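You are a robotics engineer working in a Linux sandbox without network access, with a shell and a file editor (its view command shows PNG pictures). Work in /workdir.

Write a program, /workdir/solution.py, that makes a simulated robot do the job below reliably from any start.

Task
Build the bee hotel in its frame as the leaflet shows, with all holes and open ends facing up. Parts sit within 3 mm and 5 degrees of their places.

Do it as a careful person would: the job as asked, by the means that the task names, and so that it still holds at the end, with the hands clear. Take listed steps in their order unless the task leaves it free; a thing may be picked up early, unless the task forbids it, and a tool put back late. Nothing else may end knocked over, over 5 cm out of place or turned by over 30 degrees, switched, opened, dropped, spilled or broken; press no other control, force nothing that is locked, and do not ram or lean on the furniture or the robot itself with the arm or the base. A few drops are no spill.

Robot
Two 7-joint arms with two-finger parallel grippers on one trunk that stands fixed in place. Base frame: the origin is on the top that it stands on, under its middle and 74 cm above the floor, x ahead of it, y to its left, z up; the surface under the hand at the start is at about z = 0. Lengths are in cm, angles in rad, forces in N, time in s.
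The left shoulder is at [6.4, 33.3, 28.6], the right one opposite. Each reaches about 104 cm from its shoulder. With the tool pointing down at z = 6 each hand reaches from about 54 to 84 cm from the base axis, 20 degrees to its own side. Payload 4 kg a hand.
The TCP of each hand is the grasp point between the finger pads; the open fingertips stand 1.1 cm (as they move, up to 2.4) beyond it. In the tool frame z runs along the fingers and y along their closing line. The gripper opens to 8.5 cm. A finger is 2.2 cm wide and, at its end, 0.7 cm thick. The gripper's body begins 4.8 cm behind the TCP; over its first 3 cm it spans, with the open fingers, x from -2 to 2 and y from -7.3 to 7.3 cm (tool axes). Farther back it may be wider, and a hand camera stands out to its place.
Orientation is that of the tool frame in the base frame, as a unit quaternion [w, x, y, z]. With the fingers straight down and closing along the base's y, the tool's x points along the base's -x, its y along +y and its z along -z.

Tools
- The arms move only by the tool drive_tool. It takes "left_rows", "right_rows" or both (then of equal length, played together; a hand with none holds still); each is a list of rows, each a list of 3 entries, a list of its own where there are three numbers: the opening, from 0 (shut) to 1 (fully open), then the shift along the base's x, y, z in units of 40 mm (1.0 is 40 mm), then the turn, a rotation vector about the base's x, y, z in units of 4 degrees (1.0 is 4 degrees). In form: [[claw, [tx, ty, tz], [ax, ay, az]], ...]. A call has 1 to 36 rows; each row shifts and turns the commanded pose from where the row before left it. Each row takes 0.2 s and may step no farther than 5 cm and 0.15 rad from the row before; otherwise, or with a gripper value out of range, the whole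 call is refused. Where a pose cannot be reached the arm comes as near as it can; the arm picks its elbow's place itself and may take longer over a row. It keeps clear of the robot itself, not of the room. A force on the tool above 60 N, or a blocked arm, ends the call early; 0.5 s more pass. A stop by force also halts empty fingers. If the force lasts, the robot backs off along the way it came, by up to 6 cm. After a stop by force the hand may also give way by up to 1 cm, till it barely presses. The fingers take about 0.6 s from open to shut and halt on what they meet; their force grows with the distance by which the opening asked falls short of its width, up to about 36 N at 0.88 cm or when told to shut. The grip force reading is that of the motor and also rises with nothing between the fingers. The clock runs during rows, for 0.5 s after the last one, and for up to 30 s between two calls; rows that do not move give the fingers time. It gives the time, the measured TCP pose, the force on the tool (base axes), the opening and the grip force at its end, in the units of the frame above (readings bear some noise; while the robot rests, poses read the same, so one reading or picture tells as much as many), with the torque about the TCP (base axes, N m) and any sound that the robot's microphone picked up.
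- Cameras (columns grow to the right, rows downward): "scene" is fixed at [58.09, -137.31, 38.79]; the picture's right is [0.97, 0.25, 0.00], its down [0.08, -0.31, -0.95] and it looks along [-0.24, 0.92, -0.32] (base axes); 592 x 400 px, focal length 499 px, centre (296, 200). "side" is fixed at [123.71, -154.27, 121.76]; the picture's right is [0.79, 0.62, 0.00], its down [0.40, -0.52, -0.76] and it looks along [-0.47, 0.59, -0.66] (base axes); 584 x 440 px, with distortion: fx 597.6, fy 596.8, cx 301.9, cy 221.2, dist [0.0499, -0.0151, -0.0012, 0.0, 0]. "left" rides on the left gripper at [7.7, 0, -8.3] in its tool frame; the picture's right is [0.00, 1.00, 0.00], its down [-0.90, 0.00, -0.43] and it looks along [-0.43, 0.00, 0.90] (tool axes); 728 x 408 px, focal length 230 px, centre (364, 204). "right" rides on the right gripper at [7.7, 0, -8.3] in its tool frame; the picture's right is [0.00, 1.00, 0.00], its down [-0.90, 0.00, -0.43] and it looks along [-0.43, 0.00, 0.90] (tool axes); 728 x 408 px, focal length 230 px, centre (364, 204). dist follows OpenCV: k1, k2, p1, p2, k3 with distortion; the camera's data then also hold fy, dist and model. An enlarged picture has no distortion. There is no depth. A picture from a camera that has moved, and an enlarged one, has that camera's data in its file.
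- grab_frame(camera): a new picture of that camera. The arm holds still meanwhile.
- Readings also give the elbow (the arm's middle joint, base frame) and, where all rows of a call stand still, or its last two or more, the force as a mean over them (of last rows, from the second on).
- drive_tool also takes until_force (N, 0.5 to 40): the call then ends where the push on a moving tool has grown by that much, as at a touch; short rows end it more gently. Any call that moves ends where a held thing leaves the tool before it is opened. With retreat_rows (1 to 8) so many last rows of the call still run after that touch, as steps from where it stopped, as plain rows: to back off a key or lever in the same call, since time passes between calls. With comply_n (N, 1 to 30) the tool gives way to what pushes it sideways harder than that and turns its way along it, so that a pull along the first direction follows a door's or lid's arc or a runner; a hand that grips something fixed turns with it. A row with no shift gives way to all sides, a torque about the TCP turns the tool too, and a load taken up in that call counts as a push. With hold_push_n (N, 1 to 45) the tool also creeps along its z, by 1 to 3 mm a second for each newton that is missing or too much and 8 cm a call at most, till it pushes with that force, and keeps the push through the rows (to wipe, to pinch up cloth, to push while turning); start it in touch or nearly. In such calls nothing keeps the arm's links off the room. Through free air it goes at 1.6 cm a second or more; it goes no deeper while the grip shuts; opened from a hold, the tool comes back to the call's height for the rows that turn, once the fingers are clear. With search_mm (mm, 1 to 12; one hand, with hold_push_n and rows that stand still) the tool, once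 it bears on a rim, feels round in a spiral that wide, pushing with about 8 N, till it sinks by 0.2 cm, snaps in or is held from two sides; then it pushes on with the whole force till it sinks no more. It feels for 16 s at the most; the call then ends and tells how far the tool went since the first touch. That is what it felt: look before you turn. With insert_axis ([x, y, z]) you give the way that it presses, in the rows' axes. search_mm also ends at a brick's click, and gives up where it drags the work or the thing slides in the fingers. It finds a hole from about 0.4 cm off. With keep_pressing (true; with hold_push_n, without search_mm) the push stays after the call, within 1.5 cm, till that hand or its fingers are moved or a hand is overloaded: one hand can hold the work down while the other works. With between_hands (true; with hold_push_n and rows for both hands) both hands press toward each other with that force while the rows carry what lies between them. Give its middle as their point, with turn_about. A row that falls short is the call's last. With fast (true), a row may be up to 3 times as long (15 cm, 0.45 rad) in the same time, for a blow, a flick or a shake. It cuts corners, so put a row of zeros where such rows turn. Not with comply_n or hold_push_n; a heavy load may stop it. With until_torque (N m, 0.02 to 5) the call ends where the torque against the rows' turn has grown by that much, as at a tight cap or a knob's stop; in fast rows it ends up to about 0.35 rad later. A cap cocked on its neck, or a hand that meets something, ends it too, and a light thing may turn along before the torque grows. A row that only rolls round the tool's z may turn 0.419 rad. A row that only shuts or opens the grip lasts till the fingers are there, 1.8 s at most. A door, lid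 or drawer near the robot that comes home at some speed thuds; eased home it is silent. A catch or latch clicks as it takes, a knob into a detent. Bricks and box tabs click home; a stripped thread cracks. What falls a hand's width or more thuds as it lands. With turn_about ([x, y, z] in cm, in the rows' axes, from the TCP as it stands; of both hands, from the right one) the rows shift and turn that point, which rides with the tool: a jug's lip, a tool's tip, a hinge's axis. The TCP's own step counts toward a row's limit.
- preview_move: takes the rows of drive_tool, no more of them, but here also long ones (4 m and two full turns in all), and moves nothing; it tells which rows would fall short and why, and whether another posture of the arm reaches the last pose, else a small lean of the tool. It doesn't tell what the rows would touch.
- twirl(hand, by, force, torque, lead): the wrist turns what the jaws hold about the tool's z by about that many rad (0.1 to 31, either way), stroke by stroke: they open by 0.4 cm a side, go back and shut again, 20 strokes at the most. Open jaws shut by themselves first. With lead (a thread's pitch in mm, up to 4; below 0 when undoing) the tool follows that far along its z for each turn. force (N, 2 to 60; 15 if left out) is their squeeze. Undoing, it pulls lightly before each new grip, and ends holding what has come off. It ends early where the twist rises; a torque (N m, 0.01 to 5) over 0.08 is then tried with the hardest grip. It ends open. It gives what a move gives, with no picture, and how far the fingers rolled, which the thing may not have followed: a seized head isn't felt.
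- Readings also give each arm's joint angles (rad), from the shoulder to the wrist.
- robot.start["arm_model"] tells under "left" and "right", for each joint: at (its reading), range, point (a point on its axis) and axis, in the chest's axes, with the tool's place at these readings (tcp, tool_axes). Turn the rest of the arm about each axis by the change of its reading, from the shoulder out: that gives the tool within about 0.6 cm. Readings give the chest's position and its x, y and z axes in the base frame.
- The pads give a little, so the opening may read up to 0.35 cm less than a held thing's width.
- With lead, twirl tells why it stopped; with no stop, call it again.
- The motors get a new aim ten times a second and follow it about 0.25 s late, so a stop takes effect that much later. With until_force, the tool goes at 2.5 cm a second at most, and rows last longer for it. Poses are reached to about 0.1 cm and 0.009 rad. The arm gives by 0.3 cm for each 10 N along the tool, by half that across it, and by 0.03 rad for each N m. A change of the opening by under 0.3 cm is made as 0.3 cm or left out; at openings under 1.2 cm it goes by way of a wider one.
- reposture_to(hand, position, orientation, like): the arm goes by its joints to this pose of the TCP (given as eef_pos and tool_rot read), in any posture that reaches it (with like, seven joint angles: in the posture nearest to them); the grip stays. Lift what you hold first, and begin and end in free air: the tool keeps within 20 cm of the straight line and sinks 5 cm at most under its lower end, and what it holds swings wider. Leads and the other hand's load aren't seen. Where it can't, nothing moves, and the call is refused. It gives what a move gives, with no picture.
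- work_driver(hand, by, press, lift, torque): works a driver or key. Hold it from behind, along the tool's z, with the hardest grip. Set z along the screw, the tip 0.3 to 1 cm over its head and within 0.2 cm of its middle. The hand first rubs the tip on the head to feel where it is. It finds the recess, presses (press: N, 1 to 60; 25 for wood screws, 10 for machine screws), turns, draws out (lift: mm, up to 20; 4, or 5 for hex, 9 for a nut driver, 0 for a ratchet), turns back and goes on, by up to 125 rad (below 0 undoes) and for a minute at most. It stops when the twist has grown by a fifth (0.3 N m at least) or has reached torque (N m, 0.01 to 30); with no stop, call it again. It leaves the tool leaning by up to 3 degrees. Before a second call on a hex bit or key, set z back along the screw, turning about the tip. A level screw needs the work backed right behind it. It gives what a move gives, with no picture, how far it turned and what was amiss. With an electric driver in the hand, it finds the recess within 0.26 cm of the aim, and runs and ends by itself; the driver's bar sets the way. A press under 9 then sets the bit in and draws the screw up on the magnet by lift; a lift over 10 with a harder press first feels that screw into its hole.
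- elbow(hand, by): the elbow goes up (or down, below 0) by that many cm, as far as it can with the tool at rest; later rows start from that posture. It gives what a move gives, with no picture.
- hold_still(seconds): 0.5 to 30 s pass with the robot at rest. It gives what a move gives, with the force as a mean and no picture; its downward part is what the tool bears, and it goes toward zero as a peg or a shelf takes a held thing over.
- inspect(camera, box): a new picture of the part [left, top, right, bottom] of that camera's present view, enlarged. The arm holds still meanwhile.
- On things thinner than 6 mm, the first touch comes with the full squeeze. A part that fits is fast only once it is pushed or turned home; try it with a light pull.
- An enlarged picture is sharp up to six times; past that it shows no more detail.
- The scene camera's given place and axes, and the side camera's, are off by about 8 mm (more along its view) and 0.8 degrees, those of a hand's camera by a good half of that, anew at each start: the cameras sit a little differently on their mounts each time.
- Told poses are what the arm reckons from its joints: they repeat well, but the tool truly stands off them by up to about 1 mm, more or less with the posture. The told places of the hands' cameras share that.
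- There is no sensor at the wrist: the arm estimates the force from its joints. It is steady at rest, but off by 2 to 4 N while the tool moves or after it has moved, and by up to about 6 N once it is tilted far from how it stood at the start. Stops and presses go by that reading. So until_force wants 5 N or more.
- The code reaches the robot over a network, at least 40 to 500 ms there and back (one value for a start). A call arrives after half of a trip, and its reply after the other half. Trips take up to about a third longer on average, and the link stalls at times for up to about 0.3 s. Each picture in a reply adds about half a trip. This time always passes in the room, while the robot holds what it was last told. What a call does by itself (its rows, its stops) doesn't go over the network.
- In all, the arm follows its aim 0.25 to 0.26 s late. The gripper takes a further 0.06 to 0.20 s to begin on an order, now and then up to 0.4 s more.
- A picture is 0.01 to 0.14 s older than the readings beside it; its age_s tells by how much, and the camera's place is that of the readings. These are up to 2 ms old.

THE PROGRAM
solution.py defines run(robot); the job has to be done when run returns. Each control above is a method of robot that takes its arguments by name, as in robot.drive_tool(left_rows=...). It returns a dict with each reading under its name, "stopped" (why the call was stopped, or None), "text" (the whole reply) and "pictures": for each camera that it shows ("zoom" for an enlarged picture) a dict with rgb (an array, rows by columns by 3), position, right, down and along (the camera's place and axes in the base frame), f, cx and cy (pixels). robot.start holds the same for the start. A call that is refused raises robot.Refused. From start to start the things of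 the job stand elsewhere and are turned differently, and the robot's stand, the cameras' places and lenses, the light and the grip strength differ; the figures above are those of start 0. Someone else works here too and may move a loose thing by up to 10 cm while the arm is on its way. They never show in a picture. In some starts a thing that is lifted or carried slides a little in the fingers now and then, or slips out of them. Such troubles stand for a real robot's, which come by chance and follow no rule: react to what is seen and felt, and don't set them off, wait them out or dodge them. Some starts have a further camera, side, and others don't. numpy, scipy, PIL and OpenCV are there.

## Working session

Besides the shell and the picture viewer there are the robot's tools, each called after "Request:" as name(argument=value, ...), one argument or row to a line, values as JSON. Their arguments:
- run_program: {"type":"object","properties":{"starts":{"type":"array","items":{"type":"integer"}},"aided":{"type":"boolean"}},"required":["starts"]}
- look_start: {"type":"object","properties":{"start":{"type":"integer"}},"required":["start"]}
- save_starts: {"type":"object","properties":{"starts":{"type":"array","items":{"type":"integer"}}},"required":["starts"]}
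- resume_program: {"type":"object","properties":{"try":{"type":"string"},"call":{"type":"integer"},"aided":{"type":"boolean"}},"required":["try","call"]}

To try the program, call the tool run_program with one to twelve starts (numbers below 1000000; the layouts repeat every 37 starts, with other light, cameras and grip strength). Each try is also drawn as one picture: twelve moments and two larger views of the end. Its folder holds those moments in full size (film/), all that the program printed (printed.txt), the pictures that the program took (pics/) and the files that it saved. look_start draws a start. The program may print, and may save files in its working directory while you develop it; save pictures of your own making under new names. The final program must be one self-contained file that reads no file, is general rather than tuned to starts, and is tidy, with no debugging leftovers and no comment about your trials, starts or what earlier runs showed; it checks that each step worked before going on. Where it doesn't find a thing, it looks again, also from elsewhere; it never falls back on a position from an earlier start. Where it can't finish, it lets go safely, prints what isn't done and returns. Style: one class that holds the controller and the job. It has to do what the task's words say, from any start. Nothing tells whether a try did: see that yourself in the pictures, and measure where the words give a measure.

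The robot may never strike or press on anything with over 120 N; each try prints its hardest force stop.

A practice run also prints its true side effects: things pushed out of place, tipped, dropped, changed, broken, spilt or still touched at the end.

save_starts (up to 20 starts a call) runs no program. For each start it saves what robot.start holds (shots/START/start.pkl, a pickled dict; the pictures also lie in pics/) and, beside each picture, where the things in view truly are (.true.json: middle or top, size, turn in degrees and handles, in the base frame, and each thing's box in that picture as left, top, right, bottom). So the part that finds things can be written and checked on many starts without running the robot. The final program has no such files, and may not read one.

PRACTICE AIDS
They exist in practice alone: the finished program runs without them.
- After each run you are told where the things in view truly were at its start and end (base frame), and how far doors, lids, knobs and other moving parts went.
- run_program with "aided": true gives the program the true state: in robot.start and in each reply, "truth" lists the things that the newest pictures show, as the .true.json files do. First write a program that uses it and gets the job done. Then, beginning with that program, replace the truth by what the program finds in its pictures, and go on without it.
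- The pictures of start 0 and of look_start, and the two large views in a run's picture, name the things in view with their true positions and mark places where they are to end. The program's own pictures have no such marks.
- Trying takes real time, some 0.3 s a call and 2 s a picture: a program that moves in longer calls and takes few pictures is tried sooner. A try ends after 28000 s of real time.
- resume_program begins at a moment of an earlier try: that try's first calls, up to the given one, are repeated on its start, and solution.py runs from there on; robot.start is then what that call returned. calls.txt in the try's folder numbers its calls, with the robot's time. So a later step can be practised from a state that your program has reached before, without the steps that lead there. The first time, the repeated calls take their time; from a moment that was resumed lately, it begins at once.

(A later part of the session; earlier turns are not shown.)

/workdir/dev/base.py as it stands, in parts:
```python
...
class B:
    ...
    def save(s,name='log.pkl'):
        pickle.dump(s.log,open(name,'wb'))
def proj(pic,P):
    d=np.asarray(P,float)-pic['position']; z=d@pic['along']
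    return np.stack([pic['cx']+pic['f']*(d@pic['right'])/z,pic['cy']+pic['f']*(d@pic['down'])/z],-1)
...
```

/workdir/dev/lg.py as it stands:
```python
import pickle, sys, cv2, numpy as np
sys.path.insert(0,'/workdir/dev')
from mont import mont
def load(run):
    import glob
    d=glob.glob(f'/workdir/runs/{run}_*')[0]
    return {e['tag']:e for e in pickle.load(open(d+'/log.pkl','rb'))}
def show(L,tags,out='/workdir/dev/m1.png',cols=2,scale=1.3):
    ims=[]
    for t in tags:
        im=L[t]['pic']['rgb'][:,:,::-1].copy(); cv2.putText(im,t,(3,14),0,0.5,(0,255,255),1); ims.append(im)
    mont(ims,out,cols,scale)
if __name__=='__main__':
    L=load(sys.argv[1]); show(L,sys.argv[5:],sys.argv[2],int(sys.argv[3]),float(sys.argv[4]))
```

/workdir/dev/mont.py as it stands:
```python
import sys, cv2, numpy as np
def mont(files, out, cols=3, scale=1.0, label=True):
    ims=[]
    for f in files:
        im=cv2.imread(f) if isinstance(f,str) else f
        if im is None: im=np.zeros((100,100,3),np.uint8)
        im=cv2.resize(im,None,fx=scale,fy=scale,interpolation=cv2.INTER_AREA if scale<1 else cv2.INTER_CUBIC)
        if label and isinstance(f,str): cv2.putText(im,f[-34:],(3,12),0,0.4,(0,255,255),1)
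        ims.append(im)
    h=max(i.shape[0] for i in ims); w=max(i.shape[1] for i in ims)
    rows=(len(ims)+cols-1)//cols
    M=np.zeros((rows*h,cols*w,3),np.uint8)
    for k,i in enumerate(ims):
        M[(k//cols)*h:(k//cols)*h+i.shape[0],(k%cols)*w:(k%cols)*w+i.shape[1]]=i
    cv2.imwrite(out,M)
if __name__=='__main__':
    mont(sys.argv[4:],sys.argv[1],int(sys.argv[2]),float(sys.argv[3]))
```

View /workdir/dev/m1.png

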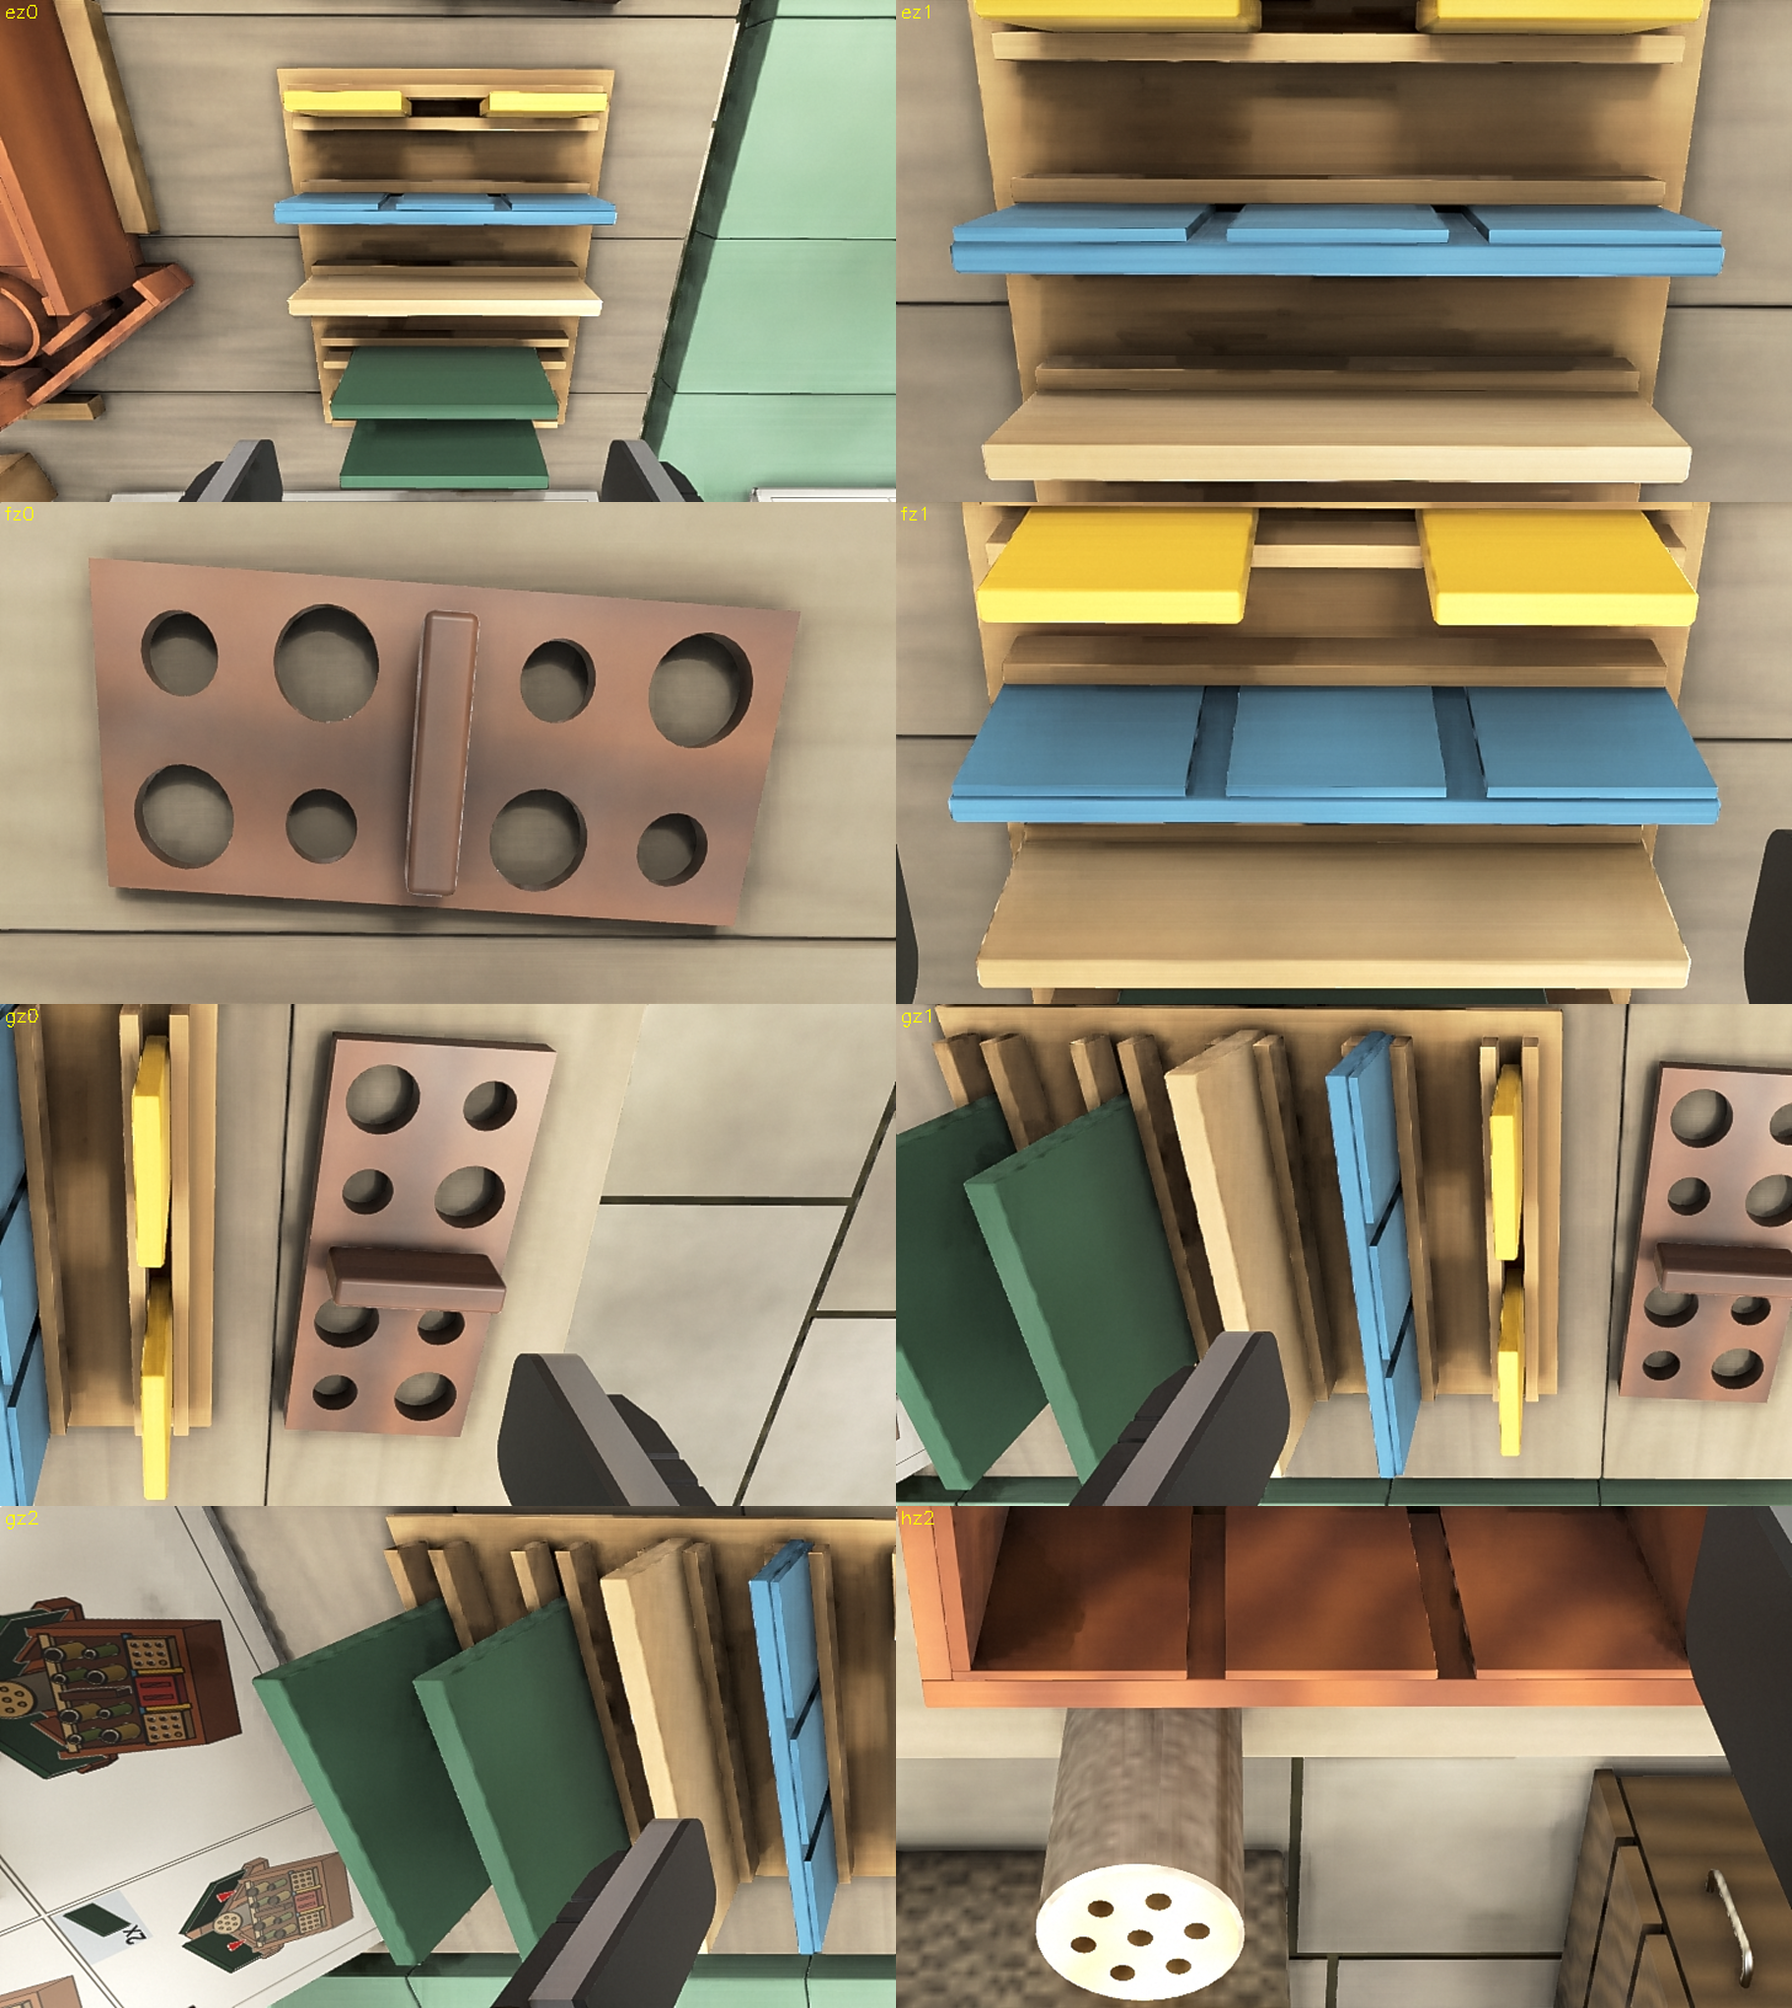

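```bash
cd /workdir; cat > dev/ba.py <<'EOF'
import sys; sys.path.insert(0,'/workdir/dev')
from lg import *
from scipy.optimize import least_squares
from scipy.spatial.transform import Rotation as Rot
np.set_printoptions(precision=3,suppress=True,linewidth=200)
def camR(p): return np.stack([p['right'],p['down'],p['along']],1)
def corr(p,x):
    R=camR(p); return p['position']+R@x[:3], R@Rot.from_rotvec(x[3:6]).as_matrix()
def rays(p,uv,x):
    c,R=corr(p,x); d=np.c_[(uv[:,0]-p['cx'])/p['f'],(uv[:,1]-p['cy'])/p['f'],np.ones(len(uv))]@R.T
    return c,d/np.linalg.norm(d,axis=1,keepdims=True)
def ortho(p,x,z,x0,x1,y0,y1,res):
    c,R=corr(p,x)
    X,Y=np.meshgrid(np.arange(x0,x1,res),np.arange(y0,y1,res),indexing='ij')
    q=(np.stack([X,Y,np.full_like(X,z)],-1)-c)@R
    return cv2.remap(p['rgb'],(p['cx']+p['f']*q[...,0]/q[...,2]-0.5).astype('f4'),(p['cy']+p['f']*q[...,1]/q[...,2]-0.5).astype('f4'),cv2.INTER_CUBIC)
if __name__=='__main__':
    L=load('006'); L.update(load('005'))
    tags=[t for t in L if not t.startswith('leafz')]
    sift=cv2.SIFT_create(contrastThreshold=0.02)
    F={}
    for t in tags:
        g=cv2.cvtColor(L[t]['pic']['rgb'],cv2.COLOR_RGB2GRAY)
        k,d=sift.detectAndCompute(g,None); F[t]=(np.array([a.pt for a in k])+0.25,d)
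    bf=cv2.BFMatcher(); pairs=[]
    for i,a in enumerate(tags):
        for b in tags[i+1:]:
            pa,pb=L[a]['pic'],L[b]['pic']
            if np.linalg.norm(pa['position']-pb['position'])<3: continue
            m=[u for u,v in bf.knnMatch(F[a][1],F[b][1],k=2) if u.distance<0.7*v.distance]
            if len(m)<3: continue
            ua=F[a][0][[u.queryIdx for u in m]]; ub=F[b][0][[u.trainIdx for u in m]]
            c1,d1=rays(pa,ua,np.zeros(6)); c2,d2=rays(pb,ub,np.zeros(6))
            n=np.cross(d1,d2); s=np.linalg.norm(n,axis=1); dist=(n@(c2-c1))/s
            t1=np.einsum('ij,ij->i',np.cross(c2-c1,d2),n)/s**2
            P=c1+t1[:,None]*d1
            ok=(abs(dist)<1.5)&(t1>12)&(t1<70)&(P[:,2]>-2)&(s>0.1)
            if ok.sum(): pairs.append((pa,pb,ua[ok],ub[ok]))
    print(len(pairs),sum(len(p[2]) for p in pairs))
    def res(x):
        o=[]
        for pa,pb,ua,ub in pairs:
            c1,d1=rays(pa,ua,x); c2,d2=rays(pb,ub,x); n=np.cross(d1,d2); o.append((n@(c2-c1))/np.linalg.norm(n,axis=1))
        return np.r_[np.concatenate(o),x[:3]/0.4*0.05]
    x=np.zeros(6)
    for fs in (0.5,0.2,0.08,0.04):
        r=least_squares(res,x,loss='cauchy',f_scale=fs,x_scale=[1,1,1,.03,.03,.03]); x=r.x
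        print(x[:3],np.degrees(x[3:]),np.median(abs(r.fun)),(abs(r.fun)<0.1).mean())
    np.save('dev/cal0.npy',x)
    ims=[]
    for t in ('az0','bz0','cz0','dz0'):
        im=ortho(L[t]['pic'],x,7.0,24,56,-67,-36,0.04)[:,:,::-1].copy()
        for k in range(24,56):
            cv2.line(im,(0,int((k-24)/0.04)),(8 if k%5 else 20,int((k-24)/0.04)),(0,255,255),1)
            if k%5==0: cv2.putText(im,str(k),(22,int((k-24)/0.04)+4),0,0.4,(0,255,255))
        for k in range(-67,-36):
            cv2.line(im,(int((k+67)/0.04),0),(int((k+67)/0.04),8 if k%5 else 20),(0,255,255),1)
            if k%5==0: cv2.putText(im,str(k),(int((k+67)/0.04)-10,32),0,0.4,(0,255,255))
        ims.append(im)
    mont(ims,'dev/m1.png',2)
EOF
python3 dev/ba.py
```

```text
485 2578
[ 0.073 -0.232  0.631] [-0.348  0.322 -0.081] 0.0818435126979694 0.5726462611390933
[ 0.095 -0.223  0.592] [-0.358  0.299 -0.096] 0.07965646724489894 0.576520728399845
[ 0.104 -0.229  0.583] [-0.365  0.293 -0.097] 0.07928608074325026 0.5734211545912437
[ 0.105 -0.237  0.592] [-0.367  0.296 -0.093] 0.07871793342932007 0.5769081751259202
```

View /workdir/dev/m1.png

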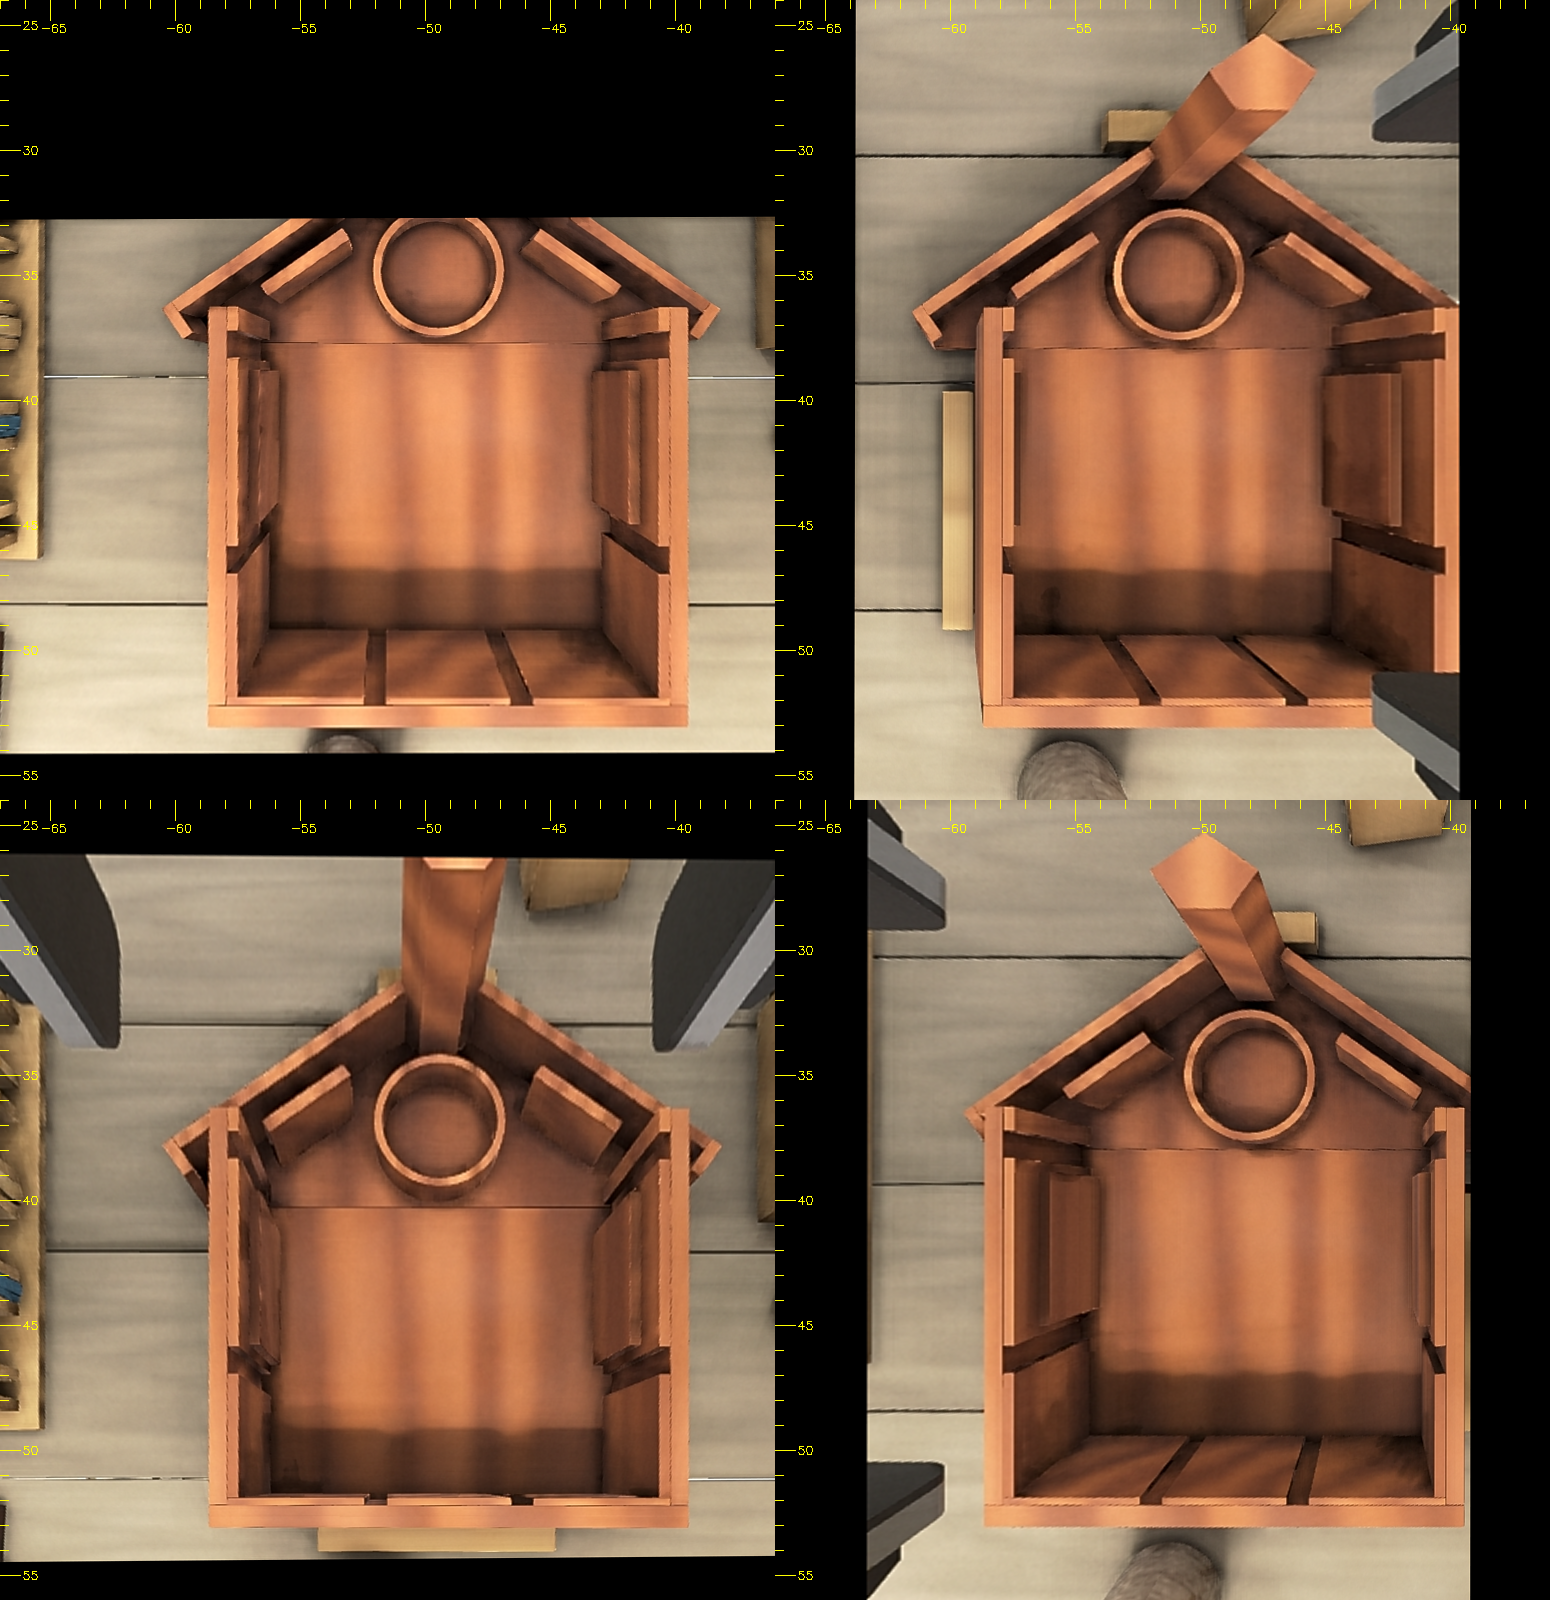

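```bash
cd /workdir; cat > dev/geo.py <<'EOF'
import sys; sys.path.insert(0,'/workdir/dev')
from ba import *
from scipy.ndimage import map_coordinates
def prism(poly,z0,z1):
    poly=np.array(poly,float)
    e=np.roll(poly,-1,0)-poly
    if np.sum(poly[:,0]*e[:,1]-poly[:,1]*e[:,0])<0: poly=poly[::-1]; e=np.roll(poly,-1,0)-poly
    n=np.c_[e[:,1],-e[:,0],np.zeros(len(e))]; n/=np.linalg.norm(n,axis=1,keepdims=True)
    A=np.r_[n,[[0,0,1],[0,0,-1]]]; b=np.r_[np.sum(n[:,:2]*poly,1),z1,-z0]
    return dict(poly=poly,z0=z0,z1=z1,A=A,b=b,n=n)
def rect(x0,x1,y0,y1): return [(x0,y0),(x1,y0),(x1,y1),(x0,y1)]
def pedges(s,ns=None,step=0.3,vertical=True,bottom=False):
    out=[];cnt=[]
    p=s['poly'];n=s['n'];k=len(p);up=np.array([0,0,1.])
    segs=[]
    for i in range(k):
        segs.append((np.r_[p[i],s['z1']],np.r_[p[(i+1)%k],s['z1']],n[i],up))
        if vertical: segs.append((np.r_[p[i],s['z0']],np.r_[p[i],s['z1']],n[i],n[i-1]))
        if bottom: segs.append((np.r_[p[i],s['z0']],np.r_[p[(i+1)%k],s['z0']],n[i],-up))
    for j,(a,b,n1,n2) in enumerate(segs):
        l=np.linalg.norm(b-a); m=ns[j] if ns else max(2,int(l/step)); cnt.append(m)
        t=(np.arange(m)+0.5)/m*0.86+0.07
        out.append(np.c_[a+t[:,None]*(b-a),np.tile(np.r_[(b-a)/l,n1,n2],(m,1))])
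    return np.concatenate(out),cnt
def circ(cx,cy,r,z,sign,m=40):
    a=np.arange(m)*2*np.pi/m; c,s=np.cos(a),np.sin(a); o=np.zeros(m)
    return np.c_[cx+r*c,cy+r*s,o+z,-s,c,o,sign*c,sign*s,o,o,o,o+1]
def inside(S,P):
    return np.any([np.all(P@s['A'].T<s['b'],1) for s in S],0)
def hidden(S,P,c,eps=0.03):
    d=c-P; h=np.zeros(len(P),bool)
    for s in S:
        num=(s['b']-eps)-P@s['A'].T; den=d@s['A'].T
        with np.errstate(divide='ignore',invalid='ignore'): t=num/den
        lo=np.max(np.where(den<0,t,0),1); hi=np.min(np.where(den>=0,t,1),1)
        h|=lo<hi
    return h
def pj(p,c,R,P):
    q=(P-c)@R; return np.c_[p['cx']+p['f']*q[:,0]/q[:,2]-0.5,p['cy']+p['f']*q[:,1]/q[:,2]-0.5]
def search(p,u,nrm,L):
    if 'g' not in p: p['g']=cv2.GaussianBlur(p['rgb'].astype('f4'),(0,0),0.7)
    s=np.arange(-L-1,L+1.01,0.5); tn=nrm[:,::-1]*[1,-1]; prof=0
    for k in(-2,-1,0,1,2):
        q=(u[:,None]+s[None,:,None]*nrm[:,None]+k*tn[:,None]).astype('f4')
        prof=prof+cv2.remap(p['g'],q[...,0],q[...,1],cv2.INTER_LINEAR,borderMode=cv2.BORDER_REPLICATE)/5
    g=np.linalg.norm(prof[:,2:]-prof[:,:-2],axis=2); s=s[1:-1]
    pk=(g[:,1:-1]>=g[:,:-2])&(g[:,1:-1]>g[:,2:])
    sc=g[:,1:-1]*pk*np.exp(-0.5*(s[1:-1]/(0.7*L))**2); i=sc.argmax(1)+1; r=np.arange(len(u))
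    a,b,c=g[r,i-1],g[r,i],g[r,i+1]
    off=s[i]+0.25*(a-c)/np.minimum(a-2*b+c,-1e-6)
    return off,b*(sc.max(1)>0)
def fit(build,g0,views,cal,free,Ls=(0.3,0.15,0.08,0.06),perview=True,draw=None,fixcal=False):
    g=dict(g0); keys=list(free); cal=cal.copy(); nv=len({tuple(v['position']) for v in views})
    vid={k:i for i,k in enumerate({tuple(np.round(v['position'],0)) for v in views})}; dv=np.zeros((len(vid),3))
    for Lc in Ls:
        S,E,ns=build(g,None); obs=[]
        P=E[:,:3]; n1=E[:,6:9]; n2=E[:,9:12]
        real=~(inside(S,P+0.04*(n1-n2))|inside(S,P+0.04*(n2-n1))) if S else np.ones(len(P),bool)
        for p in views:
            c,R=corr(p,cal); k=vid[tuple(np.round(p['position'],0))]; c=c+dv[k]
            v=c-P; ok=real&((np.sum(v*n1,1)>0)|(np.sum(v*n2,1)>0))&~hidden(S,P,c)
            u=pj(p,c,R,P); H,W=p['rgb'].shape[:2]
            ok&=(u[:,0]>6)&(u[:,0]<W-6)&(u[:,1]>6)&(u[:,1]<H-6)&(-v@R[:,2]>1)
            t=pj(p,c,R,P+0.01*E[:,3:6])-u; t/=np.linalg.norm(t,axis=1,keepdims=True); nr=t[:,::-1]*[1,-1]
            idx=np.where(ok)[0]
            if len(idx)<3: continue
            sc=p['f']/np.median(-v[idx]@R[:,2])
            off,st=search(p,u[idx],nr[idx],max(1.5,round(Lc*sc)))
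            good=st>8; idx=idx[good]
            obs.append((p,k,idx,u[idx]+off[good,None]*nr[idx],nr[idx],sc,np.minimum(1,st[good]/30)))
        def unpack(x):
            gg=dict(g); gg.update(zip(keys,x[:len(keys)])); return gg,x[len(keys):len(keys)+6],x[len(keys)+6:].reshape(-1,3)
        def res(x):
            gg,cl,d=unpack(x); _,E,_=build(gg,ns); o=[]
            for p,k,idx,u,nr,sc,w in obs:
                c,R=corr(p,cl); o.append(np.sum((pj(p,c+d[k],R,E[idx,:3])-u)*nr,1)/sc*w)
            return np.r_[np.concatenate(o),d.ravel()*(0.5 if perview else 100),(cl-cal)*(100 if fixcal else 0.001),(x[:len(keys)]-x0[:len(keys)])*0.01]
        x0=np.r_[[g[k] for k in keys],cal,dv.ravel()]
        r=least_squares(res,x0,loss='cauchy',f_scale=Lc/3,x_scale='jac',max_nfev=12)
        g,cal,dv=unpack(r.x)
        print(Lc,len(r.fun),'med',np.median(abs(r.fun)).round(4),cal[:3],np.degrees(cal[3:]))
    print({k:round(float(g[k]),3) for k in keys}); print(dv.T)
    if draw:
        ims=[]; S,E,_=build(g,ns)
        for p,k,idx,u,nr,sc,w in [obs[i] for i in draw]:
            im=cv2.resize(p['rgb'][:,:,::-1],None,fx=1.3,fy=1.3,interpolation=cv2.INTER_CUBIC); c,R=corr(p,cal)
            for q in pj(p,c+dv[k],R,E[idx,:3]): cv2.circle(im,tuple(np.round(((q+0.5)*1.3-0.5)*8).astype(int)),8,(255,255,0),-1,cv2.LINE_AA,3)
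            ims.append(im)
        mont(ims,'/workdir/dev/m1.png',2)
    return g,cal
def place(S,E,x,y,yaw,z=0):
    R=Rot.from_euler('z',yaw,degrees=True).as_matrix(); t=np.array([x,y,z])
    E=np.c_[E[:,:3]@R.T+t,E[:,3:6]@R.T,E[:,6:9]@R.T,E[:,9:]@R.T]
    return [dict(A=s['A']@R.T,b=s['b']+s['A']@R.T@t) for s in S],E
def assemble(S,ns,**kw):
    E=[];cn=[]
    for i,s in enumerate(S):
        e,c=pedges(s,ns[i] if ns else None,**kw); E.append(e); cn.append(c)
    return E,cn
EOF
cat > dev/fitframe.py <<'EOF'
from geo import *
def build(g,ns):
    G=type('G',(),g); S=[]
    S.append(prism(rect(-G.bw,0,-G.W,G.W),0,G.H))
    for s in(-1,1):
        S.append(prism(rect(-G.Ls,-G.bw,s*G.Wi,s*G.W),0,G.H))
        for a,b in((-G.g1a,-G.bw),(-G.g2a,-G.g1b),(-G.Ls,-G.g2b)): S.append(prism(rect(a,b,s*G.Wl,s*G.Wi),G.F,G.H))
        S.append(prism(rect(-G.l1,-G.l0,s*G.Wd,s*G.Wl),G.F,G.Hd))
        S.append(prism(rect(-G.bl,-G.bw,s*G.d1,s*G.Wl),G.F,G.H))
        a=np.radians(G.pitch); e=np.array([np.sin(a),s*np.cos(a)]); n=np.array([np.cos(a),-s*np.sin(a)]); o=np.array([-G.apex,0])
        f=lambda a0,a1,b0,b1:[o+u*e+v*n for u,v in rect(a0,a1,b0,b1)]
        S.append(prism(f(G.r0,G.r1,0,G.rt),0,G.Hr))
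        S.append(prism(f(G.r1,G.r2,0,G.re),0,G.Hr))
        S.append(prism(f(G.i0,G.i1,G.ia,G.ib),G.F,G.Hi))
    S.append(prism(rect(-G.bl,-G.bw,-G.d0,G.d0),G.F,G.H))
    S.append(prism([(-G.p0,0),(-G.p1,G.p1y),(-G.p2,G.p2y),(-G.p2,-G.p2y),(-G.p1,-G.p1y)],G.F,G.Hp))
    E,cn=assemble(S,ns)
    E+= [circ(-G.cx,0,G.ro,G.Hc,1),circ(-G.cx,0,G.ri,G.Hc,-1)]
    t=np.linspace(-6,6,30); o=np.ones(30)
    E.append(np.c_[-G.bl*o,t,G.F*o,0*o,o,0*o,0*o,0*o,o,0*o,0*o,o]+[-0.001,0,0.001]+[0]*9 if False else np.c_[-G.bl*o-0.001,t,G.F*o,0*o,o,0*o,0*o,0*o,o,0*o,0*o,o])
    for s in(-1,1): E.append(np.c_[t/3-4,s*(G.Wl-0.001)*o,G.F*o,o,0*o,0*o,0*o,0*o,o,0*o,0*o,o])
    S,E=place(S,np.concatenate(E),G.X,G.Y,G.yaw)
    return S,E,cn
g=dict(X=53.08,Y=-49.04,yaw=0,W=9.6,Wi=8.87,Wl=8.4,H=7.0,F=1.0,bw=0.88,bl=1.2,Ls=16.76,g1a=6.12,g1b=7.25,g2a=14.7,g2b=15.82,l0=8,l1=14.2,Wd=8.0,Hd=5.0,d0=2.45,d1=3.4,
 pitch=35,apex=25.6,r0=1.8,r1=14.6,r2=15.1,rt=0.6,re=1.6,Hr=4,i0=5.6,i1=9.9,ia=1.75,ib=2.35,Hi=4,p0=25.6,p1=24.4,p1y=1.6,p2=22.7,p2y=1.0,Hp=9.8,cx=19.0,ro=3.0,ri=2.65,Hc=3)
if __name__=='__main__':
    L=load('006'); L.update(load('005')); cal=np.load('/workdir/dev/cal0.npy')
    def tri(*o):
        A=np.zeros((3,3));b=np.zeros(3)
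        for t,u,v in o:
            c,d=rays(L[t]['pic'],np.array([[u/1.25,v/1.25]]),cal); M=np.eye(3)-np.outer(d,d); A+=M;b+=M@c
        return np.linalg.solve(A,b)-[53.08,-49.04,0]
    print('eave corner',tri(('az3',375,733-510),('bz1',673,164),('hz1',1049-910,1448-1020)))
    print('eave inner',tri(('az3',393,716-510),('bz1',683,183)))
    print('rail apex',tri(('bz4',1517-910,627-510),('hz1',1379-910,1190-1020)))
    print('inner rail a',tri(('az3',567,677-510),('bz3',334,739-510),('hz1',1183-910,1415-1020)))
    print('inner rail b',tri(('az3',742,556-510),('bz3',394,887-510),('hz1',1303-910,1346-1020)))
    print('post tip',tri(('bz4',1677-910,816-510),('hz1',1475-910,1111-1020)))
    print('post side',tri(('bz4',1636-910,730-510),('hz1',1381-910,1183-1020)))
    print('post in',tri(('bz4',1553-910,772-510),('hz1',1424-910,1250-1020)))
    print('ring',tri(('bz4',1270-910,674-510),('hz1',1434-910,1371-1020),('cz2',1275-910,1207-1020)))
    print('ledge',tri(('bz2',1163-910,354),('az2',1428-910,278),('dz1',650,1171-1020)))
    print('ledge',tri(('bz2',1453-910,354),('dz1',340,1171-1020)))
    print('floor',tri(('bz2',1130-910,264),('az2',1381-910,293)))
EOF
cd dev; python3 fitframe.py
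```

```text
eave corner [-17.113 -12.683   3.962]
eave inner [-17.434 -12.314   3.753]
rail apex [-24.653  -1.869   3.828]
inner rail a [-18.19   -8.207   3.867]
inner rail b [-20.317  -4.206   3.889]
post tip [-26.014   0.073   9.641]
post side [-24.647  -1.928   9.826]
post in [-23.299  -0.938   9.679]
ring [-19.236   0.046   2.148]
ledge [-7.696  7.942  5.272]
ledge [-14.259   7.942   5.254]
floor [-6.095  8.477  0.919]
```

```bash
cd /workdir/dev; cat > ff2.py <<'EOF'
from fitframe import *
import json
L=load('006'); L.update(load('005')); cal=np.load('/workdir/dev/cal0.npy')
a=np.radians(35); 
g.update(apex=26.0,Hr=3.85,Hi=3.85,Hp=9.7,p0=26.0,p1=24.65,p1y=1.93,p2=23.3,p2y=0.94,cx=19.24,Hc=2.15,Hd=5.26,l0=7.7,l1=14.26,Wd=7.94,F=0.9,r0=2.33,r1=15.0,r2=15.5,ro=3.1,ri=2.75,re=1.65)
for P in([-18.19,8.207],[-20.317,4.206]):
    d=np.array(P)-[-26,0]; print(d@[np.sin(a),np.cos(a)],d@[np.cos(a),-np.sin(a)])
g.update(i0=6.7,i1=11.2,ia=1.68,ib=2.25)
tags=[t for t in L if t[0] in 'abcdh' and 'z' in t]+['f0z','f90z','f180z','f270z']
views=[L[t]['pic'] for t in tags]
g,cal=fit(build,g,views,cal,list(g),Ls=(0.2,0.12,0.08,0.06),draw=[tags.index(t) for t in('az3','bz2','bz4','cz1','dz1','hz1')])
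json.dump({k:float(v) for k,v in g.items()},open('frame.json','w')); np.save('cal0b.npy',cal)
EOF
time python3 ff2.py
```

```text
11.202412795381425 1.6902356527639897
6.704988386062495 2.24277857640184
0.2 16698 med 0.0077 [ 0.179  0.146 -0.234] [-0.325  0.103  0.318]
0.12 16706 med 0.0068 [ 0.215  0.102 -0.141] [-0.323  0.005  0.54 ]
0.08 16547 med 0.0066 [ 0.493 -0.014  0.113] [-0.324 -0.686  1.977]
0.06 16520 med 0.0065 [ 0.616 -0.087  0.274] [-0.324 -0.991  2.61 ]
{'X': 53.241, 'Y': -49.757, 'yaw': -3.076, 'W': 9.641, 'Wi': 8.905, 'Wl': 8.451, 'H': 7.242, 'F': 1.249, 'bw': 0.882, 'bl': 1.186, 'Ls': 16.884, 'g1a': 6.173, 'g1b': 7.288, 'g2a': 14.827, 'g2b': 15.932, 'l0': 7.738, 'l1': 14.362, 'Wd': 7.958, 'Hd': 5.581, 'd0': 2.489, 'd1': 3.407, 'pitch': 34.994, 'apex': 26.108, 'r0': 2.438, 'r1': 15.028, 'r2': 15.565, 'rt': 0.592, 're': 1.696, 'Hr': 4.192, 'i0': 6.734, 'i1': 11.239, 'ia': 1.704, 'ib': 2.297, 'Hi': 4.198, 'p0': 26.102, 'p1': 24.775, 'p1y': 1.903, 'p2': 23.37, 'p2y': 0.956, 'Hp': 10.054, 'cx': 19.2, 'ro': 3.144, 'ri': 2.778, 'Hc': 2.807}
[[-0.004  0.018  0.013 -0.006 -0.019  0.041 -0.085 -0.005 -0.001]
 [-0.    -0.436  0.004  0.012  0.026 -0.007 -0.015 -0.08   0.006]
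 [-0.012 -0.003  0.036  0.004 -0.016  0.003  0.003 -0.002  0.001]]
real	0m50.497s
user	0m57.933s
sys	0m0.685s
```

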